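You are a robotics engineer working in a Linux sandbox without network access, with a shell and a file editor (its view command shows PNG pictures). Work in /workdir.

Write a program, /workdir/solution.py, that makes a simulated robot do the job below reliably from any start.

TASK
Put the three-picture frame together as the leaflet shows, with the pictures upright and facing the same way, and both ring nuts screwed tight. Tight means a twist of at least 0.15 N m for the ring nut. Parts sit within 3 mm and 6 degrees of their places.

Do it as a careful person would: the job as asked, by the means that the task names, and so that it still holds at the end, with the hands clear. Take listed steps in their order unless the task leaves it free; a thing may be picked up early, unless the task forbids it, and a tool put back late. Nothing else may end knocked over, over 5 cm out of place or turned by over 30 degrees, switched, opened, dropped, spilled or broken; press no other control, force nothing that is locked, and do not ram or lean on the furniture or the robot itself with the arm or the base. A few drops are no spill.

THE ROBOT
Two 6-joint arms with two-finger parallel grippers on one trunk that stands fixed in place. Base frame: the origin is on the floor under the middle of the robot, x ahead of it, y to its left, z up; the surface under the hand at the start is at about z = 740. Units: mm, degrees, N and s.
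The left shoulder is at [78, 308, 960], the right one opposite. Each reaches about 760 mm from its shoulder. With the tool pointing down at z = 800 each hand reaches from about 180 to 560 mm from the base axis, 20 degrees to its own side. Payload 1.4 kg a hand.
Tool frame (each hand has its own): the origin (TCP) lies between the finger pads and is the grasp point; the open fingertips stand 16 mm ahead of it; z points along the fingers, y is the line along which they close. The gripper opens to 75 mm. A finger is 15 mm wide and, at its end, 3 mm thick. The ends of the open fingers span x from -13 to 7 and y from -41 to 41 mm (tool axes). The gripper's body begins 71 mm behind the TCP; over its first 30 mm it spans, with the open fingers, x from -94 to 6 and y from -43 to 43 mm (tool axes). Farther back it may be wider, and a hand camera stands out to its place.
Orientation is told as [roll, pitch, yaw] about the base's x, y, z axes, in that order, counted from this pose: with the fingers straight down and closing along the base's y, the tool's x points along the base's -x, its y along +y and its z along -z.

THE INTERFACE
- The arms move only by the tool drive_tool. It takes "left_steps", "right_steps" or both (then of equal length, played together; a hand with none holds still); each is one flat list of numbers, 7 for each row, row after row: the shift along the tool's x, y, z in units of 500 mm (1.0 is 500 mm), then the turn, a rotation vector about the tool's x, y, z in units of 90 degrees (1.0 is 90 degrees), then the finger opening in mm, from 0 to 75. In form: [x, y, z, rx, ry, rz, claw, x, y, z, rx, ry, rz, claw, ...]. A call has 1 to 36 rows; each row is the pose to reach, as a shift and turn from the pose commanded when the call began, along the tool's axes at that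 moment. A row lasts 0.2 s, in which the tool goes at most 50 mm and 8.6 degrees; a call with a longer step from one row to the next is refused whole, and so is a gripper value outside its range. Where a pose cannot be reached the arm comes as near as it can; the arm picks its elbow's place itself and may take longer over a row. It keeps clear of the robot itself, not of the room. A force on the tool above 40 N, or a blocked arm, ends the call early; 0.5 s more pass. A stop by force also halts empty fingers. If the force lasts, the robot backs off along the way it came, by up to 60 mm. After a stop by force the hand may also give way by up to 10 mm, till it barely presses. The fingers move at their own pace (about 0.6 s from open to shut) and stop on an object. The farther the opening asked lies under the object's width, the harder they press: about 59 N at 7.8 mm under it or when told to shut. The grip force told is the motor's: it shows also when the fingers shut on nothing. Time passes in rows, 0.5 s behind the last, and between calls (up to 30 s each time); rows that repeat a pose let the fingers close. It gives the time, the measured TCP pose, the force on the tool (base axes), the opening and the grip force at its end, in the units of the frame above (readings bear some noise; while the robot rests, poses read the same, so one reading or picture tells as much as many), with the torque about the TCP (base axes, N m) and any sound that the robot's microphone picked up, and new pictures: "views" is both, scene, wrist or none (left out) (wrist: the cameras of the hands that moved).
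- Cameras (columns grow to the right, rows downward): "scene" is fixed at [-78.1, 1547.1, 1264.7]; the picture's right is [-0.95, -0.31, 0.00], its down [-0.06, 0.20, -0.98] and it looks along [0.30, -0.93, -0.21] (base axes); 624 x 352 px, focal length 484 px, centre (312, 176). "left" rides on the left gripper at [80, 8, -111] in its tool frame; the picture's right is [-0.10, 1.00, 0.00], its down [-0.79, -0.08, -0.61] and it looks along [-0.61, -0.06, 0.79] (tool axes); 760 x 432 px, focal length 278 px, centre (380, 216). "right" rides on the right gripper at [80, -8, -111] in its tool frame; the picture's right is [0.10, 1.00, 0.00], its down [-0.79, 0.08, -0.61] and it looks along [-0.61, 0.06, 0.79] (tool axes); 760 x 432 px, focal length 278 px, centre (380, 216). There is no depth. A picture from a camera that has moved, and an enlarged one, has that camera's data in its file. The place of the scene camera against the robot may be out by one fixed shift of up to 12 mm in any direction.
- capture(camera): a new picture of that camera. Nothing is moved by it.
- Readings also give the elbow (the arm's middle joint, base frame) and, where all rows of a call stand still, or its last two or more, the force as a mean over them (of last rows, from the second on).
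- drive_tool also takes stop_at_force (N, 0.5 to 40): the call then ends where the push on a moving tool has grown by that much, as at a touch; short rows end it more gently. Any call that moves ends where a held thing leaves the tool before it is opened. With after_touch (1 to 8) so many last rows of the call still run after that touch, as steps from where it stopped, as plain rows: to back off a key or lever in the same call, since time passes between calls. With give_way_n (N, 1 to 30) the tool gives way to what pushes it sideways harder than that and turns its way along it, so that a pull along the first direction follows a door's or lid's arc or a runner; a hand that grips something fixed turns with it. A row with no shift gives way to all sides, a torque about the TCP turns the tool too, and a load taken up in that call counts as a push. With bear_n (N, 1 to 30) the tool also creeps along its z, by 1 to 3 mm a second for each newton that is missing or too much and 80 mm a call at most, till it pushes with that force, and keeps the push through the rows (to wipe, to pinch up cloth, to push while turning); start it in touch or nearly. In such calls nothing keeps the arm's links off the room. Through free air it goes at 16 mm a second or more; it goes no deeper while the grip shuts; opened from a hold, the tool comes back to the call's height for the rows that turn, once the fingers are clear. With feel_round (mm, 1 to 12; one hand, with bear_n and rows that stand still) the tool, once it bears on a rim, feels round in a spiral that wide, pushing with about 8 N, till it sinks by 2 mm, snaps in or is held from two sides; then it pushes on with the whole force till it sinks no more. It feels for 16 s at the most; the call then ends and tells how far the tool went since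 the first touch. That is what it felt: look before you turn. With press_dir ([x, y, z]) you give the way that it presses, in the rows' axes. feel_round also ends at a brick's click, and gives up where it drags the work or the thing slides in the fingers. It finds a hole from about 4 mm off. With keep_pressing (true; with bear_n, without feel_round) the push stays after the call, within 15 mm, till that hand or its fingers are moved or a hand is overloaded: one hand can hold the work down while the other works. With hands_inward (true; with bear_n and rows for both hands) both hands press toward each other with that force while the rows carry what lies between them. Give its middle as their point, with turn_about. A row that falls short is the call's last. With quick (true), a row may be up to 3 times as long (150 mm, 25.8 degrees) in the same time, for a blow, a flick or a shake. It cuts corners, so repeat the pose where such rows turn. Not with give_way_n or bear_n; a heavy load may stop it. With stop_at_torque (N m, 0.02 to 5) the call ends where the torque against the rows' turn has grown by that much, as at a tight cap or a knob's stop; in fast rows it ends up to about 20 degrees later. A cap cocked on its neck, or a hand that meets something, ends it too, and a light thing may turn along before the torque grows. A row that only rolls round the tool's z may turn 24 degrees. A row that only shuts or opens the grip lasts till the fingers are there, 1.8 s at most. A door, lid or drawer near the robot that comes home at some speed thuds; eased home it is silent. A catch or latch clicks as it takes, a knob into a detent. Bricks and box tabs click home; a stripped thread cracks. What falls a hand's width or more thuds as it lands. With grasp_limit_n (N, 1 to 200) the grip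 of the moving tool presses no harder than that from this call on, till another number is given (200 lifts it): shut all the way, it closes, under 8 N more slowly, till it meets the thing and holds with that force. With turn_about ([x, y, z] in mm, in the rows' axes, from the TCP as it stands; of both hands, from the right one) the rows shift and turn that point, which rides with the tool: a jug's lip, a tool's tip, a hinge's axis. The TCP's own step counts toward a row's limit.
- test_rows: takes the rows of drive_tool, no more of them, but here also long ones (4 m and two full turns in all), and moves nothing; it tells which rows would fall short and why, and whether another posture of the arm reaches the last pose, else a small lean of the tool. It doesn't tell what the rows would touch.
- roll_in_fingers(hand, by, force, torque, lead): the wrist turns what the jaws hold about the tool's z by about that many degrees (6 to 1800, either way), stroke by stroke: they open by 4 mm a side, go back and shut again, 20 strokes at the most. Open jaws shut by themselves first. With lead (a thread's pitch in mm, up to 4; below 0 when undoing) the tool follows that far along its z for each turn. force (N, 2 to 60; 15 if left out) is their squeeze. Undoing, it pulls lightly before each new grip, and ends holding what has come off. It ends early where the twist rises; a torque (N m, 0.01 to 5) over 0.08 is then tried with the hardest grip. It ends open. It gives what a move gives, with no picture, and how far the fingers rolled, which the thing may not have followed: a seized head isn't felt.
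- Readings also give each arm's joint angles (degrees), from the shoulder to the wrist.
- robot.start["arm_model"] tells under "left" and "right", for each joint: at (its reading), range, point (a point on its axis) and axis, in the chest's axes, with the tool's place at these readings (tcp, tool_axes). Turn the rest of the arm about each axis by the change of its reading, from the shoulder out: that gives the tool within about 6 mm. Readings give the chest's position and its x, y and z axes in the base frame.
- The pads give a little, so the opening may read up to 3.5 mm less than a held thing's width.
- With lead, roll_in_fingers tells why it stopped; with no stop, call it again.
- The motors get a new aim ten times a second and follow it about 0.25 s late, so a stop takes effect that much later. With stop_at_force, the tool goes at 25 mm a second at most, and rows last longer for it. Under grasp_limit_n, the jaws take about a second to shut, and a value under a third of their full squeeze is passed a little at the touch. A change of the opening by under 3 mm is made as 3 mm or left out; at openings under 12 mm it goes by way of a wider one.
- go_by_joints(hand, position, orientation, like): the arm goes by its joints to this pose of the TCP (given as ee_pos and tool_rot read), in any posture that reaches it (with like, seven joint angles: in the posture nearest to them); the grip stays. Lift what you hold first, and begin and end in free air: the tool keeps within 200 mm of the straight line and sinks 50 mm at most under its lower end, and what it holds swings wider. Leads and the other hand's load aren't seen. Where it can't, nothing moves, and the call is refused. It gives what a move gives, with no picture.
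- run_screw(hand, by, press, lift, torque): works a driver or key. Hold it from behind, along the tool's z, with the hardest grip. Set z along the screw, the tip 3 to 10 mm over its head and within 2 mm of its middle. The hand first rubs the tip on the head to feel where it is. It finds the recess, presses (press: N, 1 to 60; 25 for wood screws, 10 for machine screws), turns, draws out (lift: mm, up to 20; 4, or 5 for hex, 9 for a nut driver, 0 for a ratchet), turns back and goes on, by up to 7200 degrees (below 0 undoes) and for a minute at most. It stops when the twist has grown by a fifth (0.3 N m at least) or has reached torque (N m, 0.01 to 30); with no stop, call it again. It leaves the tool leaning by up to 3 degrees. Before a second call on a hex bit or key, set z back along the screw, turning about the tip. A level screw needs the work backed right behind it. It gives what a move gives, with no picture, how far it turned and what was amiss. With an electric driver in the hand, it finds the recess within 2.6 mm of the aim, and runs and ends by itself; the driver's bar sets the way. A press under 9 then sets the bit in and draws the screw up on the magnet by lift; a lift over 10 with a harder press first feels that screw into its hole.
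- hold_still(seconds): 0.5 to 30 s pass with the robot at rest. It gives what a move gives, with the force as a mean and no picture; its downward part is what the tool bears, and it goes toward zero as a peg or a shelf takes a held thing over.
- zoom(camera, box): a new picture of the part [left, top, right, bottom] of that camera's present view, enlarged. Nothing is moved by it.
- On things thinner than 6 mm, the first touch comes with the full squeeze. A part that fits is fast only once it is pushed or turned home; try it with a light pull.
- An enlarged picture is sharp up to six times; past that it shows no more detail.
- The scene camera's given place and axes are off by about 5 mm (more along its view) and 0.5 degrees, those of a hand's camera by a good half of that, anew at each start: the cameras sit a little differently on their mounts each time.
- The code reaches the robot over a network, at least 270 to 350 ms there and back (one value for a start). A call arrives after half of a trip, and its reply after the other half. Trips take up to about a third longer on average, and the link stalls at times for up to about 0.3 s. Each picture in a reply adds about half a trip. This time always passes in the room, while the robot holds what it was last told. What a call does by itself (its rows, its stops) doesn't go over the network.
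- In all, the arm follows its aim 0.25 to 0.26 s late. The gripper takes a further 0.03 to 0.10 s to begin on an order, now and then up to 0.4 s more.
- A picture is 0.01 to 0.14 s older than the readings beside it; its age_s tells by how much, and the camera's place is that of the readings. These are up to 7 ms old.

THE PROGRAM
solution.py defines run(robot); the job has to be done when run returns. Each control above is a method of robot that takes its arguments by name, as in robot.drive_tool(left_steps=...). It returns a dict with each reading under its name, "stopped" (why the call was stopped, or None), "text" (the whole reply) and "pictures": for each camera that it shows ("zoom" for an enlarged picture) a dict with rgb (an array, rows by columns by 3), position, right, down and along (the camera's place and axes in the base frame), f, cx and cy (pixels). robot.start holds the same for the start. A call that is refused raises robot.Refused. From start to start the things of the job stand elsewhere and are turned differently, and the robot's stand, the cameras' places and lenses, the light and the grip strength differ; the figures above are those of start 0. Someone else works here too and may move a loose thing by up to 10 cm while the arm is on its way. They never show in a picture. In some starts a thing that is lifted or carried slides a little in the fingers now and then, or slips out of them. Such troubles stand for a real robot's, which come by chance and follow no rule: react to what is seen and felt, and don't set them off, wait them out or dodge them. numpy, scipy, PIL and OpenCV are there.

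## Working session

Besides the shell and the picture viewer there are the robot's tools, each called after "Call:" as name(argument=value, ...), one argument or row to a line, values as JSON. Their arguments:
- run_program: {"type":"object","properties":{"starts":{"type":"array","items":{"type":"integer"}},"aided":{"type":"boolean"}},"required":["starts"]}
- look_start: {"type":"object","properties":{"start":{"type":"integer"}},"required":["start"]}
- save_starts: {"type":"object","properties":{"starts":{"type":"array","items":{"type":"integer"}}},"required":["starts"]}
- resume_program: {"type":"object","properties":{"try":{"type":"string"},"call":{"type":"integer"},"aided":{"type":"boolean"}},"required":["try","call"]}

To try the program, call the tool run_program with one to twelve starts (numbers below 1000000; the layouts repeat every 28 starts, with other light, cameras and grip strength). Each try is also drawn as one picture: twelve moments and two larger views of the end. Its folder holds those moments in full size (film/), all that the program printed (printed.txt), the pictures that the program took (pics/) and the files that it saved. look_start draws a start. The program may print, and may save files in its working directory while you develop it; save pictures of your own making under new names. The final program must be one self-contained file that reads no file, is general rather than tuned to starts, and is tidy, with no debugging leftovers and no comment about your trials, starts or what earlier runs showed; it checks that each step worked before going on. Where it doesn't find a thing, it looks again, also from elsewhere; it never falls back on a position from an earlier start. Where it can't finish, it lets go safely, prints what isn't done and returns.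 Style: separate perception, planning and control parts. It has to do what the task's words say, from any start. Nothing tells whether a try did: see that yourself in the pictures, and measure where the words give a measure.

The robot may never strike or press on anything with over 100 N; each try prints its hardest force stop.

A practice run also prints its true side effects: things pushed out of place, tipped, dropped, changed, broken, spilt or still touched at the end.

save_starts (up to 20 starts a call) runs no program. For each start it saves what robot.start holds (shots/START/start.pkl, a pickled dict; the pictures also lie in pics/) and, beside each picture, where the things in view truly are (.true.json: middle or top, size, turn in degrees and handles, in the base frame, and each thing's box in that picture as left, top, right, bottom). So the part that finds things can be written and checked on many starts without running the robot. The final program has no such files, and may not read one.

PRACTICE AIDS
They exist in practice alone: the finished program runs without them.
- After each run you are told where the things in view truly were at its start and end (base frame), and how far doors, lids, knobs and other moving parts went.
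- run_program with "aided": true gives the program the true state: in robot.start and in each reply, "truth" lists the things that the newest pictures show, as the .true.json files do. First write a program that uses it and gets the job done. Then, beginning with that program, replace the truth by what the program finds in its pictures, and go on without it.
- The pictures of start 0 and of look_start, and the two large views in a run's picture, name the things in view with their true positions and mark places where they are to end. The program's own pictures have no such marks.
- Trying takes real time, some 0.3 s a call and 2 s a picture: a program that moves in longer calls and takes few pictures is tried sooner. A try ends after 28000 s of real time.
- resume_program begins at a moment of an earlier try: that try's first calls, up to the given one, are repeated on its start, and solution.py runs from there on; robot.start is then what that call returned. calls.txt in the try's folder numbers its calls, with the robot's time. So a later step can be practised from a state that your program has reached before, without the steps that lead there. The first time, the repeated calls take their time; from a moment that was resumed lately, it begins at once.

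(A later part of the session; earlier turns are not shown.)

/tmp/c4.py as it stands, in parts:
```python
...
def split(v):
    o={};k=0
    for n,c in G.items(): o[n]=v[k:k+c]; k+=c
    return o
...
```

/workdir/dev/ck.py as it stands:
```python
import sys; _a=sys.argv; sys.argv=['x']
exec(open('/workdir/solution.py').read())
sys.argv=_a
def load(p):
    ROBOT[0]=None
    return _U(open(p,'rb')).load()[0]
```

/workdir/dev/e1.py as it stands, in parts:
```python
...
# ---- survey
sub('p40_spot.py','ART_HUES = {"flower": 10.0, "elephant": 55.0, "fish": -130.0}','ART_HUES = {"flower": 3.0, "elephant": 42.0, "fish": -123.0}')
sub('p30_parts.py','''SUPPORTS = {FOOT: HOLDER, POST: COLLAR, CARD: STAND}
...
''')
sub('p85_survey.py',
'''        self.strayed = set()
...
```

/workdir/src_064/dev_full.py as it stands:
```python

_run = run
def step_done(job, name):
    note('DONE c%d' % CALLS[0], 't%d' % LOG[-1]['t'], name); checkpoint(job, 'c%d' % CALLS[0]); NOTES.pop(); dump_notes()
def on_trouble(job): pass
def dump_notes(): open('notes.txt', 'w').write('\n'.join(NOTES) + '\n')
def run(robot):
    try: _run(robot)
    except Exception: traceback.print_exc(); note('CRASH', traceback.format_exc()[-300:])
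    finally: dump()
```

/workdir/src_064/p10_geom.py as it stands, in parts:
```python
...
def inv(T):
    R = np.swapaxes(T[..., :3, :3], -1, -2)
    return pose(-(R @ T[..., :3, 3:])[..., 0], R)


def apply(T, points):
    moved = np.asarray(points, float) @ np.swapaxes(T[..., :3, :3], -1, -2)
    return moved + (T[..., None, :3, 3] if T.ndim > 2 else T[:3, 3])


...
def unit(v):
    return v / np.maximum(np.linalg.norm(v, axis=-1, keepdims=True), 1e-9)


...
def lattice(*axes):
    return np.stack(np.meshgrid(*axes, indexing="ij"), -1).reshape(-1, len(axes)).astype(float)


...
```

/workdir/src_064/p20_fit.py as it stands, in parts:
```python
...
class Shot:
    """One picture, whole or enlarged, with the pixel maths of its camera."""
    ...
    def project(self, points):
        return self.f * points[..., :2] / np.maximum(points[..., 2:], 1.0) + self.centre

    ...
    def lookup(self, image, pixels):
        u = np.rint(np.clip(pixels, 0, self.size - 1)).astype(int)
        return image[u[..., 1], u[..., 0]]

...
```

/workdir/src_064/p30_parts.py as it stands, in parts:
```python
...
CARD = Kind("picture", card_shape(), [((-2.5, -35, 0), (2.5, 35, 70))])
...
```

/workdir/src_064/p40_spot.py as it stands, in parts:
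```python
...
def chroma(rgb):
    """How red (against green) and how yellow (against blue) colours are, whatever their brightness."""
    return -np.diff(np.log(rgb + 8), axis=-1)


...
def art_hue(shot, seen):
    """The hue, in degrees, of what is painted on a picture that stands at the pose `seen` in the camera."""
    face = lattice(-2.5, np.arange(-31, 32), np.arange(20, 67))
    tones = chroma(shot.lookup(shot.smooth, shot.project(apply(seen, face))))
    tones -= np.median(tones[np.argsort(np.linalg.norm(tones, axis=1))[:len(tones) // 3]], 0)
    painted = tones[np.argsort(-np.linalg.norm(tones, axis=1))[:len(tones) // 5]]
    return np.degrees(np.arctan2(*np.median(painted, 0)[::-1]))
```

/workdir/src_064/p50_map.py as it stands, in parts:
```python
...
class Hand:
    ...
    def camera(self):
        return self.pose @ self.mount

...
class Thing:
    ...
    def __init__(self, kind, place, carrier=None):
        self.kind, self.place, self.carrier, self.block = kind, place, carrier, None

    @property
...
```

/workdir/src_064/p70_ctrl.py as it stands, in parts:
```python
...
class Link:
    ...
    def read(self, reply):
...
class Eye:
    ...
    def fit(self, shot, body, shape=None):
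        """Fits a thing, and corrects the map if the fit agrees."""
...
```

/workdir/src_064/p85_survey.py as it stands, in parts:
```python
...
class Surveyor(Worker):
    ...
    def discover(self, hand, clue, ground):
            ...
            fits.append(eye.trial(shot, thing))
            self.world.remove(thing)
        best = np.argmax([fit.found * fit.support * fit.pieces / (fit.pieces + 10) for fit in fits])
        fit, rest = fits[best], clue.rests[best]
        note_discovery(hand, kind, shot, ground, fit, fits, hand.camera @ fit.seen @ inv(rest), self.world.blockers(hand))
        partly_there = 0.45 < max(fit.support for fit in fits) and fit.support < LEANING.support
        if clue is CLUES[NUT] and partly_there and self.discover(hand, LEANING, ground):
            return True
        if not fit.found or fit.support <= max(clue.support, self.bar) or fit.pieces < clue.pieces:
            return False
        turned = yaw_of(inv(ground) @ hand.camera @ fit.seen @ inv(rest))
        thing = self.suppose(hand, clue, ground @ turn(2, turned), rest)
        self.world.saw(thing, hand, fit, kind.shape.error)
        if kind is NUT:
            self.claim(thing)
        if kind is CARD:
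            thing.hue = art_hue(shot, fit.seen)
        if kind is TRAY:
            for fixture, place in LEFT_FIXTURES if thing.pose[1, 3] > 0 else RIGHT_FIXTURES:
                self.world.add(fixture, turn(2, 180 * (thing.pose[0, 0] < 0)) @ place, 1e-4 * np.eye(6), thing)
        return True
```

View /workdir/view/a.png

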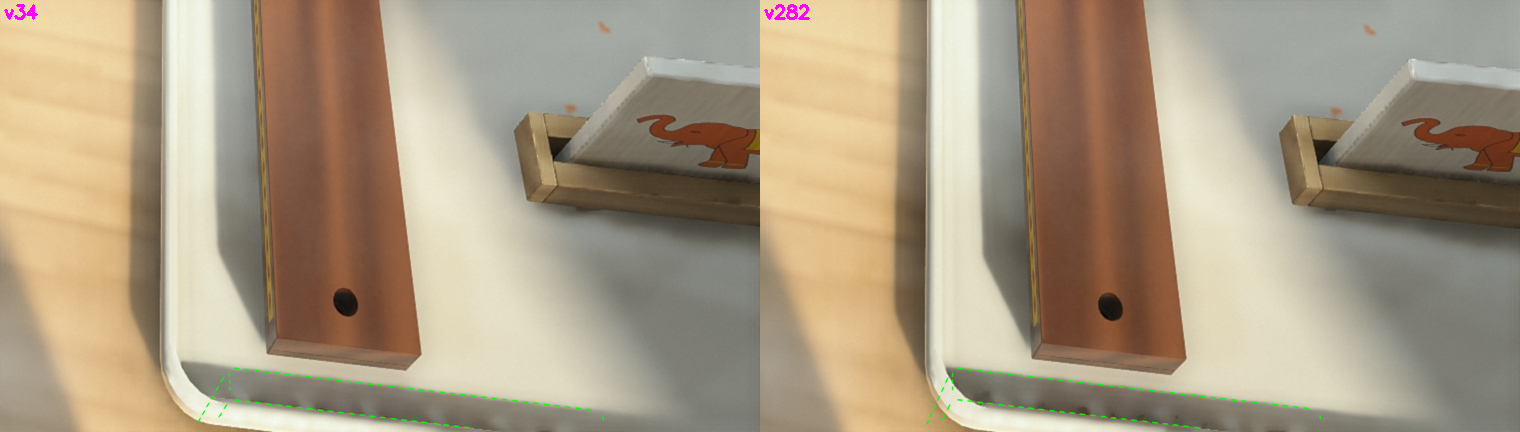

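```bash
cd /workdir && cat > dev/paint.py <<'E'
import sys; args = sys.argv[1:]
exec(open('/workdir/dev/ck.py').read())
import glob, re
rows = []
for a in args:
    for d in sorted(glob.glob('/workdir/runs/' + a + '*')):
        try: V = pickle.load(open(d + '/views.pkl', 'rb'))
        except Exception: continue
        for line in open(d + '/notes.txt'):
            m = re.match(r'D v(\d+) . picture score (\S+)  sup \[(\S+).*\] (\d+) at (\S+) .*true (\d+)', line)
            if not m or float(m[3].strip(']')) < 0.65 or int(m[4]) < 15: continue
            v = V[int(m[1])]
            if v['support'] < 0.65: continue
            shot = Shot(dict(rgb=cv2.imdecode(v['jpg'], 1)[..., ::-1], f=v['f'], cx=v['cx'], cy=v['cy']))
            face = lattice(-2.5, np.arange(-31, 32), np.arange(20, 67))
            tones = chroma(shot.lookup(shot.smooth, shot.project(apply(v['seen'], face))))
            tones -= np.median(tones[np.argsort(np.linalg.norm(tones, axis=1))[:len(tones) // 3]], 0)
            painted = tones[np.argsort(-np.linalg.norm(tones, axis=1))[:len(tones) // 5]]
            p = np.median(painted, 0); eye = unit(inv(v['seen'])[:3, 3] - (0, 0, 35))
            rows.append((np.linalg.norm(p), np.degrees(np.arctan2(*p[::-1])), -eye[0], int(m[6]), v['support'], int(m[4]), d[-12:], m[1]))
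rows.sort()
print(len(rows))
for r in rows[:14]: print('%.2f hue %.0f facing %.2f true %d sup %.2f %d %s v%s' % r)
print('false:')
for r in rows:
    if r[3] > 35: print('%.2f hue %.0f facing %.2f true %d sup %.2f %d %s v%s' % r)
T = np.array([r[:6] for r in rows if r[3] <= 35])
print('facing', np.percentile(T[:, 2], [0, 1, 5, 25, 50]), 'pieces', np.percentile(T[:, 5], [0, 1, 5, 25, 50]))
for lo, hi in ((-180, -60), (-60, 22), (22, 90)): s = (T[:, 1] > lo) & (T[:, 1] < hi); print(s.sum(), np.percentile(T[s, 1], [0, 1, 50, 99, 100]), np.percentile(T[s, 0], [0, 1, 50, 100]))
E
python3 dev/paint.py 048 05 06
```

```text
323
0.09 hue 47 facing 0.16 true 111 sup 0.81 18 064_start212 v34
0.09 hue 42 facing 0.16 true 107 sup 0.92 18 064_start212 v282
0.11 hue 31 facing 0.16 true 106 sup 0.83 17 064_start212 v230
0.61 hue -118 facing 0.57 true 28 sup 0.89 25 057_start176 v27
0.62 hue -119 facing 0.52 true 5 sup 0.90 23 062_start183 v27
0.62 hue -119 facing 0.53 true 8 sup 0.92 24 064_start225 v29
0.63 hue -119 facing 0.49 true 0 sup 0.87 28 052_start149 v21
0.64 hue -118 facing 0.49 true 12 sup 0.84 26 050_start121 v12
0.64 hue -118 facing 0.57 true 30 sup 0.90 25 050_start120 v28
0.64 hue -117 facing 0.53 true 11 sup 0.91 24 048_start113 v29
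0.64 hue -119 facing 0.52 true 2 sup 0.89 23 052_start155 v25
0.64 hue -120 facing 0.49 true 13 sup 0.84 26 055_start177 v13
0.65 hue 33 facing 0.24 true 1 sup 0.84 25 055_start171 v91
0.65 hue -120 facing 0.55 true 13 sup 0.92 26 064_start224 v32
false:
0.09 hue 47 facing 0.16 true 111 sup 0.81 18 064_start212 v34
0.09 hue 42 facing 0.16 true 107 sup 0.92 18 064_start212 v282
0.11 hue 31 facing 0.16 true 106 sup 0.83 17 064_start212 v230
0.69 hue -121 facing 0.60 true 37 sup 0.89 23 063_start208 v14
0.71 hue -121 facing 0.61 true 38 sup 0.83 25 052_start152 v16
0.74 hue -122 facing 0.62 true 38 sup 0.73 22 057_start172 v34
facing [0.15 0.23 0.29 0.41 0.49] pieces [15.00 18.00 20.80 23.00 27.00]
102 [-125.87 -125.17 -122.51 -117.86 -117.19] [0.61 0.62 0.72 0.81]
107 [0.61 1.01 3.02 5.02 5.61] [0.71 0.71 0.97 1.13]
108 [32.81 34.95 40.39 44.82 48.90] [0.65 0.69 0.83 1.06]
```

```bash
cd /workdir && python3 - <<'E'
import sys; sys.path.insert(0,'dev'); from sub import *
sub('p40_spot.py', '''    """The hue, in degrees, of what is painted on a picture that stands at the pose `seen` in the camera."""''',
 '''    """The hue, in degrees, of what is painted on a picture that stands at the pose `seen` in the camera; None if
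    nothing is painted there."""''',
 '''    painted = tones[np.argsort(-np.linalg.norm(tones, axis=1))[:len(tones) // 5]]
    return np.degrees(np.arctan2(*np.median(painted, 0)[::-1]))
''', '''    red, yellow = np.median(tones[np.argsort(-np.linalg.norm(tones, axis=1))[:len(tones) // 5]], 0)
    return np.degrees(np.arctan2(yellow, red)) if np.hypot(red, yellow) > 0.3 else None
''')
sub('p85_survey.py', '''        if not fit.found or fit.support <= max(clue.support, self.bar) or fit.pieces < clue.pieces:
            return False
''', '''        if not fit.found or fit.support <= max(clue.support, self.bar) or fit.pieces < clue.pieces:
            return False
        if kind is CARD and art_hue(shot, fit.seen) is None:
            return False
''')
sub('p50_map.py', '''        self.kind, self.place, self.carrier, self.block = kind, place, carrier, None
''', '''        self.kind, self.place, self.carrier, self.block, self.hue = kind, place, carrier, None, None
''')
E
./mk.sh src/dev_truth.py src/dev_full.py && cat > /tmp/a.py <<'E'
import glob, re, collections
# accepted discoveries that are far from any true thing of the kind
C = collections.Counter()
need = {'foot': (0.65, 15), 'head': (0.8, 15), 'post': (0.65, 15), 'picture': (0.65, 15), 'ring': (0.65, 32), 'tray': (0.65, 15)}
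for d in sorted(glob.glob('/workdir/runs/05[4-9]*') + glob.glob('/workdir/runs/06*')):
    try: lines = open(d + '/notes.txt').read().split('\n')
    except Exception: continue
    for line in lines:
        m = re.match(r'D v(\d+) . (\w+).* score (\S+)  sup \[([\d.]+).*\] (\d+) at (\S+) .*true (\d+)', line)
        if m and m[2] in need and float(m[4]) >= max(need[m[2]][0], 0.72) and int(m[5]) >= need[m[2]][1]:
            far = int(m[7]) > (90 if m[2] == 'head' else 45); C[m[2], far] += 1
            if far and C[d, m[2]] < 2: C[d, m[2]] += 1; print(d[-12:], line[:110])
print({k: v for k, v in C.items() if k[0] in need})
E
python3 /tmp/a.py | tail -30
```

```text
054_start140 D v9 l tray score 0.69  sup [0.99] 34 at 510,170 tilt 0 dz 1 true 59
054_start151 D v4 l foot rail score 0.72  sup [0.97] 111 at 549,-90 tilt 5 dz 28 true 69
055_start157 D v4 l foot rail score 0.80  sup [0.97] 127 at 500,-62 tilt 4 dz 19 true 47
057_start179 D v4 l foot rail score 0.73  sup [0.97] 125 at 556,-62 tilt 5 dz 30 true 52
059_start122 D v4968 l ring nut score 0.91  sup [0.87 0.87 0.86] 44 at 613,-71 tilt 15 dz 22 true 58
059_start122 D v4969 l ring nut score 0.92  sup [0.85 0.85 0.84] 47 at 625,220 tilt 3 dz 22 true 63
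059_start151 D v4 l foot rail score 0.72  sup [0.97] 118 at 549,-62 tilt 5 dz 29 true 47
059_start156 D v627 l tray score 0.68  sup [0.96] 34 at 540,170 tilt 0 dz -1 true 110
062_start199 D v419 r tray score 0.65  sup [0.99] 36 at 450,-420 tilt 0 dz 1 true 71
063_start207 D v4 l foot rail score 0.73  sup [0.98] 117 at 556,-97 tilt 5 dz 29 true 79
064_start207 D v4 l foot rail score 0.73  sup [0.97] 124 at 556,-62 tilt 5 dz 28 true 52
064_start212 D v34 r picture score 0.64  sup [0.81 0.50 0.47] 18 at 283,-425 tilt 1 dz 9 true 111
064_start212 D v207 l tray score 0.67  sup [0.95] 32 at 540,170 tilt 0 dz -1 true 110
064_start212 D v230 r picture score 0.60  sup [0.83 0.78 0.48] 17 at 292,-425 tilt 1 dz 6 true 106
064_start213 D v4 l foot rail score 0.83  sup [0.97] 127 at 500,-62 tilt 4 dz 20 true 47
{('foot', False): 58, ('post', False): 282, ('tray', True): 4, ('ring', False): 437, ('picture', False): 222, ('head', False): 88, ('tray', False): 260, ('foot', True): 7, ('ring', True): 2, ('picture', True): 3}
```

Call:
run_program(
  starts=[212,226,227,228,229,230,231,232,233,234],
  aided=true,
)

```text
start 212: the program ran to its end; ended at 1710 s after 843 calls; force stops 0; side effects: none; picture: runs/065_start212/film.png
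truly, at the start (base frame, mm): grooved post middle [343.0, 262.0, 788.0], turned -99.0 degrees; grooved post middle [330.0, 173.0, 788.0], turned -99.0 degrees; grooved post middle [412.0, 252.0, 788.0], turned -99.0 degrees; grooved post middle [399.0, 163.0, 788.0], turned -99.0 degrees; small flower picture middle [445.0, -507.0, 780.0], turned -85.0 degrees; small elephant picture middle [346.0, -516.0, 780.0], turned -85.0 degrees; small fish picture middle [545.0, -498.0, 780.0], turned -85.0 degrees; head rail middle [437.0, -410.0, 753.0], turned 5.0 degrees; ring nut middle [636.0, 195.0, 746.0], turned 2.0 degrees; ring nut middle [519.0, 127.0, 751.0], turned -53.0 degrees; small picture tray middle [442.0, -471.0, 749.0], turned -85.0 degrees; frame post tray middle [434.0, 198.0, 748.0], turned -99.0 degrees
truly, at the end (base frame, mm): grooved post middle [466.0, -8.0, 810.0], turned -90.0 degrees; grooved post middle [465.0, -170.0, 810.0], turned -90.0 degrees; grooved post middle [465.0, -89.0, 810.0], turned -90.0 degrees; grooved post middle [465.0, -251.0, 810.0], turned -90.0 degrees; small flower picture middle [465.0, -49.0, 812.0], turned -90.0 degrees; small elephant picture middle [465.0, -129.0, 812.0], turned -90.0 degrees; small fish picture middle [465.0, -210.0, 812.0], turned -90.0 degrees; head rail middle [465.0, -130.0, 856.0], turned 90.0 degrees; ring nut middle [466.0, 11.0, 882.0], turned 26.0 degrees; ring nut middle [465.0, -271.0, 882.0], turned -66.0 degrees; small picture tray middle [442.0, -471.0, 749.0], turned -85.0 degrees; frame post tray middle [434.0, 198.0, 748.0], turned -98.0 degrees; foot rail middle [465.0, -130.0, 815.0], turned -90.0 degrees; frame holder middle [465.0, -130.0, 753.0], turned -90.0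 degrees
The frame is put together.

start 226: the program ran to its end; ended at 1923 s after 969 calls; force stops 0; side effects: none; picture: runs/065_start226/film.png
truly, at the start (base frame, mm): grooved post middle [302.0, 237.0, 788.0], turned -92.0 degrees; grooved post middle [298.0, 147.0, 788.0], turned -92.0 degrees; grooved post middle [372.0, 234.0, 788.0], turned -92.0 degrees; grooved post middle [368.0, 144.0, 788.0], turned -92.0 degrees; small flower picture middle [405.0, -495.0, 780.0], turned -84.0 degrees; small elephant picture middle [306.0, -505.0, 780.0], turned -84.0 degrees; small fish picture middle [505.0, -485.0, 780.0], turned -84.0 degrees; head rail middle [396.0, -397.0, 753.0], turned 6.0 degrees; ring nut middle [493.0, 162.0, 751.0], turned -165.0 degrees; ring nut middle [527.0, 235.0, 751.0], turned 62.0 degrees; foot rail middle [415.0, -130.0, 815.0], turned -90.0 degrees; frame holder middle [415.0, -130.0, 753.0], turned -90.0 degrees; small picture tray middle [402.0, -459.0, 749.0], turned -84.0 degrees; frame post tray middle [400.0, 183.0, 748.0], turned -92.0 degrees
truly, at the end (base frame, mm): grooved post middle [415.0, -9.0, 810.0], turned -90.0 degrees; grooved post middle [415.0, -171.0, 810.0], turned -90.0 degrees; grooved post middle [416.0, -89.0, 810.0], turned 90.0 degrees; grooved post middle [415.0, -252.0, 810.0], turned 90.0 degrees; small flower picture middle [416.0, -49.0, 812.0], turned -90.0 degrees; small elephant picture middle [415.0, -130.0, 812.0], turned -90.0 degrees; small fish picture middle [415.0, -212.0, 812.0], turned -90.0 degrees; head rail middle [415.0, -130.0, 856.0], turned 90.0 degrees; ring nut middle [414.0, -271.0, 882.0], turned -81.0 degrees; ring nut middle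 [415.0, 11.0, 882.0], turned -86.0 degrees; small picture tray middle [402.0, -459.0, 749.0], turned -84.0 degrees; frame post tray middle [400.0, 183.0, 748.0], turned -92.0 degrees; foot rail middle [415.0, -130.0, 815.0], turned -90.0 degrees; frame holder middle [415.0, -130.0, 753.0], turned -90.0 degrees
Trouble: no picture is to be seen.
Trouble: no picture is to be seen.
The frame is put together.

start 227: the program ran to its end; ended at 1729 s after 876 calls; force stops 0; side effects: none; picture: runs/065_start227/film.png
truly, at the start (base frame, mm): grooved post middle [286.0, 301.0, 788.0], turned -75.0 degrees; grooved post middle [310.0, 214.0, 788.0], turned -75.0 degrees; grooved post middle [354.0, 319.0, 788.0], turned -75.0 degrees; grooved post middle [377.0, 232.0, 788.0], turned -75.0 degrees; small flower picture middle [378.0, -449.0, 780.0], turned -92.0 degrees; small elephant picture middle [278.0, -445.0, 780.0], turned -92.0 degrees; small fish picture middle [478.0, -452.0, 780.0], turned -92.0 degrees; head rail middle [381.0, -351.0, 753.0], turned -2.0 degrees; ring nut middle [554.0, 254.0, 754.0], turned 110.0 degrees; ring nut middle [528.0, 298.0, 751.0], turned -66.0 degrees; frame post tray middle [396.0, 278.0, 748.0], turned -75.0 degrees; foot rail middle [415.0, -80.0, 815.0], turned -90.0 degrees; frame holder middle [415.0, -80.0, 753.0], turned -90.0 degrees; small picture tray middle [379.0, -413.0, 749.0], turned -92.0 degrees
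truly, at the end (base frame, mm): grooved post middle [416.0, 41.0, 810.0], turned -90.0 degrees; grooved post middle [415.0, -121.0, 810.0], turned 90.0 degrees; grooved post middle [415.0, -40.0, 810.0], turned -90.0 degrees; grooved post middle [415.0, -202.0, 810.0], turned 90.0 degrees; small flower picture middle [416.0, 0.0, 812.0], turned -90.0 degrees; small elephant picture middle [416.0, -80.0, 812.0], turned -90.0 degrees; small fish picture middle [415.0, -162.0, 812.0], turned -90.0 degrees; head rail middle [415.0, -80.0, 856.0], turned 90.0 degrees; ring nut middle [415.0, -221.0, 882.0], turned -50.0 degrees; ring nut middle [416.0, 61.0, 882.0], turned 43.0 degrees; small picture tray middle [379.0, -413.0, 749.0], turned -92.0 degrees; frame post tray middle [396.0, 278.0, 748.0], turned -75.0 degrees; foot rail middle [415.0, -80.0, 815.0], turned -90.0 degrees
The frame is put together.

start 228: the program ran to its end; ended at 1718 s after 892 calls; force stops 0; side effects: none; picture: runs/065_start228/film.png
truly, at the start (base frame, mm): grooved post middle [377.0, 236.0, 788.0], turned -94.0 degrees; grooved post middle [371.0, 146.0, 788.0], turned -94.0 degrees; grooved post middle [447.0, 231.0, 788.0], turned -94.0 degrees; grooved post middle [441.0, 141.0, 788.0], turned -94.0 degrees; small flower picture middle [471.0, -499.0, 780.0], turned -94.0 degrees; small elephant picture middle [371.0, -492.0, 780.0], turned -94.0 degrees; small fish picture middle [571.0, -505.0, 780.0], turned -94.0 degrees; head rail middle [478.0, -401.0, 753.0], turned -4.0 degrees; ring nut middle [589.0, 131.0, 751.0], turned -65.0 degrees; ring nut middle [572.0, 195.0, 751.0], turned -30.0 degrees; foot rail middle [515.0, -130.0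, 815.0], turned -90.0 degrees; frame holder middle [515.0, -130.0, 753.0], turned -90.0 degrees; small picture tray middle [474.0, -463.0, 749.0], turned -94.0 degrees; frame post tray middle [473.0, 179.0, 748.0], turned -94.0 degrees
truly, at the end (base frame, mm): grooved post middle [516.0, -8.0, 810.0], turned -90.0 degrees; grooved post middle [515.0, -251.0, 810.0], turned -90.0 degrees; grooved post middle [516.0, -89.0, 810.0], turned -90.0 degrees; grooved post middle [515.0, -170.0, 810.0], turned -90.0 degrees; small flower picture middle [516.0, -49.0, 812.0], turned -90.0 degrees; small elephant picture middle [516.0, -129.0, 812.0], turned -90.0 degrees; small fish picture middle [515.0, -210.0, 812.0], turned -90.0 degrees; head rail middle [515.0, -129.0, 856.0], turned 90.0 degrees; ring nut middle [516.0, 12.0, 882.0], turned 20.0 degrees; ring nut middle [515.0, -270.0, 882.0], turned -54.0 degrees; small picture tray middle [474.0, -463.0, 749.0], turned -94.0 degrees; frame post tray middle [473.0, 179.0, 748.0], turned -94.0 degrees
The frame is put together.

start 229: the program ran to its end; ended at 1680 s after 857 calls; force stops 0; side effects: none; picture: runs/065_start229/film.png
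truly, at the start (base frame, mm): grooved post middle [346.0, 339.0, 788.0], turned -96.0 degrees; grooved post middle [336.0, 250.0, 788.0], turned -96.0 degrees; grooved post middle [415.0, 332.0, 788.0], turned -96.0 degrees; grooved post middle [405.0, 242.0, 788.0], turned -96.0 degrees; small flower picture middle [446.0, -385.0, 780.0], turned -92.0 degrees; small elephant picture middle [346.0, -382.0, 780.0], turned -92.0 degrees; small fish picture middle [546.0, -388.0, 780.0], turned -92.0 degrees; head rail middle [449.0, -287.0, 753.0], turned -2.0 degrees; ring nut middle [540.0, 260.0, 751.0], turned -100.0 degrees; ring nut middle [590.0, 292.0, 754.0], turned 64.0 degrees; foot rail middle [465.0, -30.0, 815.0], turned -90.0 degrees; frame holder middle [465.0, -30.0, 753.0], turned -90.0 degrees; frame post tray middle [439.0, 279.0, 748.0], turned -96.0 degrees; small picture tray middle [448.0, -349.0, 749.0], turned -92.0 degrees
truly, at the end (base frame, mm): grooved post middle [465.0, 92.0, 810.0], turned 90.0 degrees; grooved post middle [465.0, -70.0, 810.0], turned 90.0 degrees; grooved post middle [465.0, 11.0, 810.0], turned -90.0 degrees; grooved post middle [465.0, -151.0, 810.0], turned 89.0 degrees; small flower picture middle [466.0, 51.0, 812.0], turned -90.0 degrees; small elephant picture middle [465.0, -30.0, 812.0], turned -90.0 degrees; small fish picture middle [465.0, -110.0, 812.0], turned -90.0 degrees; head rail middle [465.0, -29.0, 856.0], turned 90.0 degrees; ring nut middle [464.0, -171.0, 882.0], turned -28.0 degrees; ring nut middle [466.0, 111.0, 882.0], turned 18.0 degrees; small picture tray middle [447.0, -349.0, 749.0], turned -92.0 degrees; frame post tray middle [439.0, 279.0, 748.0], turned -96.0 degrees
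The frame is put together.

start 230: the program ran to its end; ended at 1705 s after 852 calls; force stops 0; side effects: none; picture: runs/065_start230/film.png
truly, at the start (base frame, mm): grooved post middle [370.0, 390.0, 788.0], turned -90.0 degrees; grooved post middle [370.0, 300.0, 788.0], turned -90.0 degrees; grooved post middle [440.0, 390.0, 788.0], turned -90.0 degrees; grooved post middle [440.0, 300.0, 788.0], turned -90.0 degrees; small flower picture middle [526.0, -349.0, 780.0], turned -90.0 degrees; small elephant picture middle [426.0, -349.0, 780.0], turned -90.0 degrees; small fish picture middle [626.0, -349.0, 780.0], turned -90.0 degrees; head rail middle [526.0, -251.0, 753.0], turned 0.0 degrees; ring nut middle [561.0, 299.0, 751.0], turned 177.0 degrees; ring nut middle [592.0, 347.0, 751.0], turned 8.0 degrees; frame post tray middle [470.0, 340.0, 748.0], turned -90.0 degrees; small picture tray middle [526.0, -313.0, 749.0], turned -90.0 degrees
truly, at the end (base frame, mm): grooved post middle [515.0, 60.0, 810.0], turned -90.0 degrees; grooved post middle [515.0, 141.0, 810.0], turned -90.0 degrees; grooved post middle [515.0, -20.0, 810.0], turned -90.0 degrees; grooved post middle [515.0, -101.0, 810.0], turned 90.0 degrees; small flower picture middle [515.0, 101.0, 812.0], turned -90.0 degrees; small elephant picture middle [514.0, 20.0, 812.0], turned -90.0 degrees; small fish picture middle [515.0, -61.0, 812.0], turned -90.0 degrees; head rail middle [514.0, 20.0, 856.0], turned 90.0 degrees; ring nut middle [515.0, -121.0, 882.0], turned 67.0 degrees; ring nut middle [515.0, 161.0, 882.0], turned -37.0 degrees; frame post tray middle [470.0, 340.0, 748.0], turned -90.0 degrees; small picture tray middle [526.0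, -313.0, 749.0], turned -90.0 degrees
Trouble: the left arm was stopped: stopped in row 2 (left hand): the held thing left the tool; the commanded pose is now the measured one.
The frame is put together.

start 231: the program ran to its end; ended at 1777 s after 942 calls; force stops 0; side effects: none; picture: runs/065_start231/film.png
truly, at the start (base frame, mm): grooved post middle [400.0, 240.0, 788.0], turned -90.0 degrees; grooved post middle [400.0, 150.0, 788.0], turned -90.0 degrees; grooved post middle [470.0, 240.0, 788.0], turned -90.0 degrees; grooved post middle [470.0, 150.0, 788.0], turned -90.0 degrees; small flower picture middle [512.0, -500.0, 780.0], turned -90.0 degrees; small elephant picture middle [412.0, -500.0, 780.0], turned -90.0 degrees; small fish picture middle [612.0, -499.0, 780.0], turned -90.0 degrees; head rail middle [511.0, -402.0, 753.0], turned 0.0 degrees; ring nut middle [570.0, 240.0, 763.0], turned -90.0 degrees; ring nut middle [664.0, 75.0, 746.0], turned -66.0 degrees; foot rail middle [515.0, -130.0, 815.0], turned -90.0 degrees; frame holder middle [515.0, -130.0, 753.0], turned -90.0 degrees; small picture tray middle [512.0, -464.0, 749.0], turned -90.0 degrees; frame post tray middle [500.0, 190.0, 748.0], turned -90.0 degrees
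truly, at the end (base frame, mm): grooved post middle [516.0, -9.0, 810.0], turned -90.0 degrees; grooved post middle [515.0, -170.0, 810.0], turned -90.0 degrees; grooved post middle [516.0, -90.0, 810.0], turned -90.0 degrees; grooved post middle [515.0, -252.0, 810.0], turned -90.0 degrees; small flower picture middle [515.0, -50.0, 812.0], turned -90.0 degrees; small elephant picture middle [515.0, -130.0, 812.0], turned -90.0 degrees; small fish picture middle [515.0, -211.0, 812.0], turned -90.0 degrees; head rail middle [515.0, -130.0, 856.0], turned 90.0 degrees; ring nut middle [515.0, -271.0, 882.0], turned 113.0 degrees; ring nut middle [516.0, 11.0, 882.0], turned 17.0 degrees; small picture tray middle [512.0, -464.0, 749.0], turned -90.0 degrees; frame post tray middle [500.0, 190.0, 748.0], turned -90.0 degrees
The frame is put together.

start 232: the program ran to its end; ended at 1764 s after 924 calls; force stops 0; side effects: none; picture: runs/065_start232/film.png
truly, at the start (base frame, mm): grooved post middle [324.0, 297.0, 788.0], turned -92.0 degrees; grooved post middle [320.0, 207.0, 788.0], turned -92.0 degrees; grooved post middle [394.0, 294.0, 788.0], turned -92.0 degrees; grooved post middle [390.0, 204.0, 788.0], turned -92.0 degrees; small flower picture middle [420.0, -431.0, 780.0], turned -92.0 degrees; small elephant picture middle [320.0, -427.0, 780.0], turned -92.0 degrees; small fish picture middle [520.0, -435.0, 780.0], turned -92.0 degrees; head rail middle [424.0, -333.0, 753.0], turned -2.0 degrees; ring nut middle [518.0, 157.0, 751.0], turned -115.0 degrees; ring nut middle [651.0, 279.0, 746.0], turned 24.0 degrees; foot rail middle [465.0, -80.0, 815.0], turned -90.0 degrees; frame holder middle [465.0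, -80.0, 753.0], turned -90.0 degrees; frame post tray middle [422.0, 243.0, 748.0], turned -92.0 degrees; small picture tray middle [422.0, -395.0, 749.0], turned -92.0 degrees
truly, at the end (base frame, mm): grooved post middle [466.0, 42.0, 810.0], turned -90.0 degrees; grooved post middle [465.0, -121.0, 810.0], turned 90.0 degrees; grooved post middle [465.0, -39.0, 810.0], turned 90.0 degrees; grooved post middle [465.0, -202.0, 810.0], turned -90.0 degrees; small flower picture middle [466.0, 1.0, 812.0], turned -90.0 degrees; small elephant picture middle [465.0, -80.0, 812.0], turned -90.0 degrees; small fish picture middle [465.0, -161.0, 812.0], turned -90.0 degrees; head rail middle [465.0, -80.0, 856.0], turned 90.0 degrees; ring nut middle [465.0, -221.0, 882.0], turned -38.0 degrees; ring nut middle [466.0, 61.0, 882.0], turned 36.0 degrees; small picture tray middle [422.0, -395.0, 749.0], turned -92.0 degrees; frame post tray middle [422.0, 243.0, 748.0], turned -92.0 degrees
The frame is put together.

start 233: the program ran to its end; ended at 1574 s after 780 calls; force stops 0; side effects: none; picture: runs/065_start233/film.png
truly, at the start (base frame, mm): grooved post middle [322.0, 388.0, 788.0], turned -93.0 degrees; grooved post middle [317.0, 298.0, 788.0], turned -93.0 degrees; grooved post middle [392.0, 384.0, 788.0], turned -93.0 degrees; grooved post middle [387.0, 294.0, 788.0], turned -93.0 degrees; small flower picture middle [387.0, -388.0, 780.0], turned -86.0 degrees; small elephant picture middle [288.0, -396.0, 780.0], turned -86.0 degrees; small fish picture middle [487.0, -380.0, 780.0], turned -86.0 degrees; head rail middle [380.0, -290.0, 753.0], turned 4.0 degrees; ring nut middle [551.0, 328.0, 751.0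], turned 168.0 degrees; ring nut middle [576.0, 135.0, 746.0], turned 167.0 degrees; small picture tray middle [385.0, -352.0, 749.0], turned -86.0 degrees; foot rail middle [415.0, -30.0, 815.0], turned -90.0 degrees; frame holder middle [415.0, -30.0, 753.0], turned -90.0 degrees; frame post tray middle [419.0, 332.0, 748.0], turned -93.0 degrees
truly, at the end (base frame, mm): grooved post middle [415.0, -151.0, 810.0], turned 90.0 degrees; grooved post middle [415.0, 92.0, 810.0], turned 90.0 degrees; grooved post middle [415.0, -70.0, 810.0], turned 90.0 degrees; grooved post middle [415.0, 11.0, 810.0], turned -90.0 degrees; small flower picture middle [416.0, 52.0, 812.0], turned -90.0 degrees; small elephant picture middle [415.0, -30.0, 812.0], turned -90.0 degrees; small fish picture middle [415.0, -111.0, 812.0], turned -90.0 degrees; head rail middle [415.0, -29.0, 856.0], turned 90.0 degrees; ring nut middle [415.0, -171.0, 882.0], turned 93.0 degrees; ring nut middle [416.0, 111.0, 882.0], turned -79.0 degrees; small picture tray middle [385.0, -352.0, 749.0], turned -86.0 degrees; frame post tray middle [419.0, 332.0, 748.0], turned -93.0 degrees
The frame is put together.

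start 234: the program ran to its end; ended at 1733 s after 875 calls; force stops 0; side effects: none; picture: runs/065_start234/film.png
truly, at the start (base frame, mm): grooved post middle [351.0, 401.0, 788.0], turned -89.0 degrees; grooved post middle [353.0, 311.0, 788.0], turned -89.0 degrees; grooved post middle [421.0, 402.0, 788.0], turned -89.0 degrees; grooved post middle [422.0, 312.0, 788.0], turned -89.0 degrees; small flower picture middle [438.0, -348.0, 780.0], turned -87.0 degrees; small elephant picture middle [338.0, -352.0, 780.0], turned -87.0 degrees; small fish picture middle [538.0, -344.0, 780.0], turned -87.0 degrees; head rail middle [434.0, -250.0, 753.0], turned 3.0 degrees; ring nut middle [562.0, 218.0, 746.0], turned -179.0 degrees; ring nut middle [539.0, 367.0, 751.0], turned -123.0 degrees; foot rail middle [465.0, 20.0, 815.0], turned -90.0 degrees; frame holder middle [465.0, 20.0, 753.0], turned -90.0 degrees; small picture tray middle [437.0, -312.0, 749.0], turned -87.0 degrees; frame post tray middle [452.0, 353.0, 748.0], turned -89.0 degrees
truly, at the end (base frame, mm): grooved post middle [465.0, -101.0, 810.0], turned 89.0 degrees; grooved post middle [465.0, 142.0, 810.0], turned 90.0 degrees; grooved post middle [465.0, -20.0, 810.0], turned -91.0 degrees; grooved post middle [465.0, 61.0, 810.0], turned -90.0 degrees; small flower picture middle [465.0, 102.0, 812.0], turned -90.0 degrees; small elephant picture middle [465.0, 20.0, 812.0], turned -90.0 degrees; small fish picture middle [465.0, -60.0, 812.0], turned -90.0 degrees; head rail middle [465.0, 21.0, 856.0], turned 90.0 degrees; ring nut middle [466.0, 161.0, 882.0], turned 12.0 degrees; ring nut middle [464.0, -121.0, 882.0], turned -19.0 degrees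; frame post tray middle [452.0, 353.0, 748.0], turned -89.0 degrees; small picture tray middle [436.0, -312.0, 749.0], turned -87.0 degrees
The frame is put together.
```

```bash
cd /workdir && W=200 ./nt 065_start226 | grep 'TROUBLE\|D v.*picture\|^R pic\|R missing' | head -60
```

```text
D v30 r picture score 0.24 LOST sup [0.45 0.29 0.27] 17 at 409,-386 tilt 0 dz 5 true 109
D v33 r picture score 0.61  sup [0.88 0.86 0.85] 32 at 499,-485 tilt 0 dz -1 true 6
D v34 r picture score 0.58  sup [0.76 0.75 0.72] 34 at 403,-497 tilt 1 dz -4 true 3
D v35 r picture score 0.25  sup [0.66 0.66 0.44] 32 at 298,-503 tilt 0 dz 0 true 8
D v119 r picture score 0.26  sup [0.55 0.48 0.43] 30 at 298,-503 tilt 2 dz -4 true 8
R picture [-4.05 -2.65 -0.04] yaw -0 tilt 0/0 small fish pic -122
R picture [-3.21 -2.07 -0.04] yaw -1 tilt 0/0 small flower p 3
R missing ['picture']
TROUBLE c329 no picture is to be seen 
D v371 r picture score 0.23 LOST sup [0.46 0.30 0.23] 16 at 412,-383 tilt 0 dz 3 true 162
D v374 r picture score 0.26  sup [0.61 0.59 0.41] 30 at 301,-503 tilt 0 dz 1 true 5
D v414 r picture score 0.31 LOST sup [0.54 0.49 0.41] 32 at 301,-506 tilt 1 dz 0 true 5
TROUBLE c388 no picture is to be seen 
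D v448 r picture score 0.21 LOST sup [0.31 0.24 0.20] 17 at 412,-380 tilt 0 dz 0 true 164
D v451 r picture score 0.23  sup [0.63 0.60 0.60] 30 at 304,-506 tilt 0 dz -1 true 2
D v489 r picture score 0.29  sup [0.68 0.42 0.34] 28 at 304,-506 tilt 1 dz -2 true 2
```

```bash
cd /workdir && wc -l src/*.py && cat src/p85_survey.py
```

```text
    35 src/dev_base.py
     6 src/dev_blind.py
     2 src/dev_blob.py
    19 src/dev_collect.py
    10 src/dev_full.py
    20 src/dev_ik.py
    18 src/dev_j.py
    10 src/dev_lost.py
    11 src/dev_nut.py
    43 src/dev_post.py
     2 src/dev_posts.py
    16 src/dev_probe.py
     6 src/dev_prof.py
    12 src/dev_resume.py
    12 src/dev_spin.py
     8 src/dev_survey.py
    10 src/dev_tilt.py
    79 src/dev_truth.py
    55 src/off.py
   234 src/p10_geom.py
   269 src/p20_fit.py
   168 src/p30_parts.py
   139 src/p40_spot.py
   231 src/p50_map.py
   250 src/p60_plan.py
   101 src/p61_grips.py
   166 src/p70_ctrl.py
   285 src/p80_skills.py
   187 src/p85_survey.py
   554 src/p90_job.py
     8 src/p99_run.py
  2966 total
# ======================================================================================================================
# Control: taking stock of the table
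# ======================================================================================================================

class Surveyor(Worker):
    """Looks over the table, from one outlook after another, till all things of the job are on the map."""
    STOCK = {FOOT: 1, LEAFLET: 1, HEAD: 1, POST: 4, CARD: 3, TRAY: 2, NUT: 2}
    # For the left hand, and mirrored for the right one: the TCP's place, its forward lean and its yaw.
    OUTLOOKS = (((330, 90, 1010, 18, -10), (300, 340, 1020, 12, 0), (350, 280, 1000, 28, 0)),
                ((420, 200, 960, 15, -20), (280, 430, 980, 25, -15), (430, 300, 960, 20, 0)),
                ((270, 200, 990, 0, 0), (360, 20, 980, 10, -25), (300, 480, 1000, 10, 20), (400, 420, 980, 30, 10)))

    def __init__(self, robot):
        super().__init__(robot)
        self.strayed, self.bar, self.fallen = set(), 0.0, []

    def every(self, kind):
        return [thing for thing in self.world.things if thing.kind is kind]

    def missing(self):
        return [kind for kind, count in self.STOCK.items() if len(self.every(kind)) < count]

    def loose(self, kind):
        """The things of a kind that are not yet part of the frame."""
        return [thing for thing in self.every(kind) if not isinstance(thing.carrier, Thing)]

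    def survey(self):
        """Forgets what stands on the table, apart from the frame, and finds it anew. Poor fits and fallen parts are
        taken only after the first outlooks have shown nothing better."""
        for hand in self.hands:
            self.park(hand)
        for thing in list(self.world.things):
            if thing.carrier is None and thing.kind not in (FOOT, HOLDER):
                self.world.remove(thing)
        self.shunned, self.strayed = self.shunned[-6:], set(self.hands)
        for outlooks, self.bar, self.fallen in zip(self.OUTLOOKS, (0.75, 0.7, 0.0), ([], FALLEN, FALLEN)):
            for hand in self.hands:
                for x, y, z, lean, yaw in outlooks:
                    if self.missing() or outlooks is self.OUTLOOKS[0]:
                        side = -SENSE[hand.side]
                        tool = shift(x, side * y, z) @ turn(2, side * yaw) @ turn(1, -lean) @ FINGERS_DOWN
                        self.go(hand, joints_for(hand.side, tool))
                        self.scan(hand)
                self.park(hand)
        self.strayed.clear()
        for thing in self.loose(POST) + self.loose(CARD) + self.loose(HEAD):
            if tilt_of(thing.pose) < 45:
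                self.world.rests(thing, (0, 0, 0), self.floor_under(thing), 0.5)

    def floor_under(self, thing):
        on_trays = [apply(inv(tray.pose), thing.pose[:3, 3]) for tray in self.every(TRAY)]
        return TABLE + 5 * any(np.all(np.abs(point[:2]) < (160, 100)) for point in on_trays)

    def inspect(self, thing):
        """Finds a small thing anew from close by, along with what is around it."""
        point = apply(thing.pose, thing.kind.middle)
        hand = self.left if point[1] > 0 else self.right
        self.park(self.other(hand))
        self.world.remove(thing)
        known = self.loose(thing.kind)
        for wanted in ((0.5, 0, -1), (0.4, 0.7, -1), (0.4, -0.7, -1)):
            self.go(hand, self.planner.viewpoint(hand, point, 260, wanted, 50))
            self.scan(hand)
            if self.loose(thing.kind) != known:
                return self.loose(thing.kind)[-1]
        raise Trouble(f"the {thing.kind.name} is not where it was")

    def scan(self, hand):
        """Checks the large things that are known in the hand's whole picture, and looks for the missing ones.
        The foot rail comes first, since all else is placed against it."""
        shot = self.eyes[hand].shoot()
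        overview = Overview(shot, hand.camera)
        if hand in self.strayed:
            if not (self.orient(hand, overview) if self.every(FOOT) else self.seek(hand, overview, CLUES[FOOT])):
                return
            self.strayed.remove(hand)
        for thing in self.every(FOOT) + self.every(HEAD) + self.loose(POST) + self.every(TRAY) + self.every(LEAFLET):
            if np.linalg.norm(thing.pose[:3, 3] - hand.camera[:3, 3]) < Overview.RANGE:
                self.eyes[hand].fit(shot, thing)
        for clue in [*CLUES.values(), *self.fallen]:
            self.seek(hand, overview, clue)

    def orient(self, hand, overview):
        """Ties a hand to the frame, though either of them may be far from where the map has it, and though the frame
        may have tipped in its holder."""
        foot, clue, memory = self.every(FOOT)[0], CLUES[FOOT], self.world.memory()
        parts = [thing for kind in (HEAD, FOOT, POST) for thing in self.every(kind) if foot in (thing, thing.carrier)]

        def trial(ground, lean):
            self.world.recall(memory)
            if lean:
                tipped = shift(z=0.3 * abs(lean) - 20) @ turn(1, lean) @ shift(z=20)
                self.world.put(foot, tipped, spread(1.5, 0.5, 1, 0.3, 2.5, 0.3), foot.carrier)
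            if ground is not None:
                if foot.carrier:
                    self.world.loosen(foot.carrier, spread(60, 60, 0, 0, 0, 15))
                self.world.glimpsed(foot, hand, ground @ clue.rests[0], 1.3 * clue.step, clue.spin)
            fits = [self.eyes[hand].fit(overview.shot, part) for part in parts]
            note('ORIENT', hand.side, ground is not None and ground[:2, 3], lean, *['%.2f/%d' % (fit.support, fit.pieces) for fit in fits], 'tilt %.1f' % tilt_of(foot.place))
            share = sum(fit.support * fit.pieces for fit in fits) / (sum(fit.pieces for fit in fits) + 4)
            return share * any(fit.found for fit in fits) - 0.05 * (ground is not None or lean != 0)

        guesses = [(None, lean) for lean in ((0, -5, 5, -10, 10) if parts[0].kind is HEAD else (0,))]
        grounds, scores = [], [trial(*guess) for guess in guesses]
        while len(grounds) < 3 and max(scores) < 0.72:
            self.world.recall(memory)
            ground = overview.guess(clue, hand.camera, self.world.blockers(hand)[:2], grounds)
            if ground is None:
                break
            grounds.append(ground)
            guesses.append((ground, 0))
            scores.append(trial(ground, 0))
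        self.world.recall(memory)
        return max(scores) > 0.6 and trial(*guesses[np.argmax(scores)]) > 0.6

    def seek(self, hand, overview, clue):
        """Looks closely at the likely places for things of a kind; tells whether all of them are known then."""
        tried = []
        while clue.kind in self.missing() and len(tried) < 8:
            ground = self.guess(hand, overview, clue, tried)
            if ground is None:
                break
            tried.append(ground)
            self.discover(hand, clue, ground)
        return clue.kind not in self.missing()

    def guess(self, hand, overview, clue, tried):
        """The likeliest place for a thing that is neither tried nor taken by a known thing."""
        back, base = inv(hand.camera), next(iter(self.every(clue.base)), None)
        if base:
            known = self.every(clue.kind)
        else:
            known = [thing for thing in self.world.things
                     if thing.kind not in (TRAY, PEG) and (clue.kind is NUT or thing.carrier not in self.every(TRAY))]
        blockers = self.world.blockers(hand)[:2] + [(back @ thing.pose, thing.kind.bounds, 3.0) for thing in known]
        taken = tried + [thing.pose for thing in self.every(TRAY) if clue.kind is TRAY]
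        return overview.guess(clue, hand.camera, blockers, taken, base)

    def suppose(self, hand, clue, ground, rest):
        """Puts a thing on the map as it was glimpsed, with the holder, collar or stand that it comes in."""
        doubt = spread(1000, 1000, clue.give, clue.sway, clue.sway, 300)
        thing = self.world.add(clue.kind, ground @ rest, recast(doubt, inv(rest)))
        self.world.glimpsed(thing, hand, thing.pose, 1.3 * clue.step, clue.spin)
        if clue.kind in SUPPORTS and tilt_of(rest) < 45:
            self.world.add(SUPPORTS[clue.kind], np.eye(4), 1e-4 * np.eye(6), thing)
        return thing

    def claim(self, nut):
        """A nut that is found at the tip of a rod is part of the frame."""
        for foot, y in itertools.product(self.every(FOOT), (-ROD, ROD)):
            perch = shift(0, y, THREAD_START)
            place = inv(foot.pose @ perch) @ nut.pose
            if np.hypot(*place[:2, 3]) < 8 and abs(place[2, 3]) < 12 and tilt_of(place) < 15:
                self.world.put(nut, perch @ turn(2, yaw_of(place)), spread(0.2, 0.2, 1, 2, 2, 10), foot)

    def discover(self, hand, clue, ground):
        """Looks closely at a place where a thing may be, and puts the thing on the map if its outline is there.
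        Tells whether it did."""
        eye, kind, fits = self.eyes[hand], clue.kind, []
        shot = eye.shoot([apply(ground @ rest, corners_of(box)) for rest in clue.rests for box in kind.bounds])
        for rest in clue.rests:
            thing = self.suppose(hand, clue, ground, rest)
            fits.append(eye.trial(shot, thing))
            self.world.remove(thing)
        best = np.argmax([fit.found * fit.support * fit.pieces / (fit.pieces + 10) for fit in fits])
        fit, rest = fits[best], clue.rests[best]
        note_discovery(hand, kind, shot, ground, fit, fits, hand.camera @ fit.seen @ inv(rest), self.world.blockers(hand))
        partly_there = 0.45 < max(fit.support for fit in fits) and fit.support < LEANING.support
        if clue is CLUES[NUT] and partly_there and self.discover(hand, LEANING, ground):
            return True
        if not fit.found or fit.support <= max(clue.support, self.bar) or fit.pieces < clue.pieces:
            return False
        if kind is CARD and art_hue(shot, fit.seen) is None:
            return False
        turned = yaw_of(inv(ground) @ hand.camera @ fit.seen @ inv(rest))
        thing = self.suppose(hand, clue, ground @ turn(2, turned), rest)
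        self.world.saw(thing, hand, fit, kind.shape.error)
        if kind is NUT:
            self.claim(thing)
        if kind is CARD:
            thing.hue = art_hue(shot, fit.seen)
        if kind is TRAY:
            for fixture, place in LEFT_FIXTURES if thing.pose[1, 3] > 0 else RIGHT_FIXTURES:
                self.world.add(fixture, turn(2, 180 * (thing.pose[0, 0] < 0)) @ place, 1e-4 * np.eye(6), thing)
        return True
```

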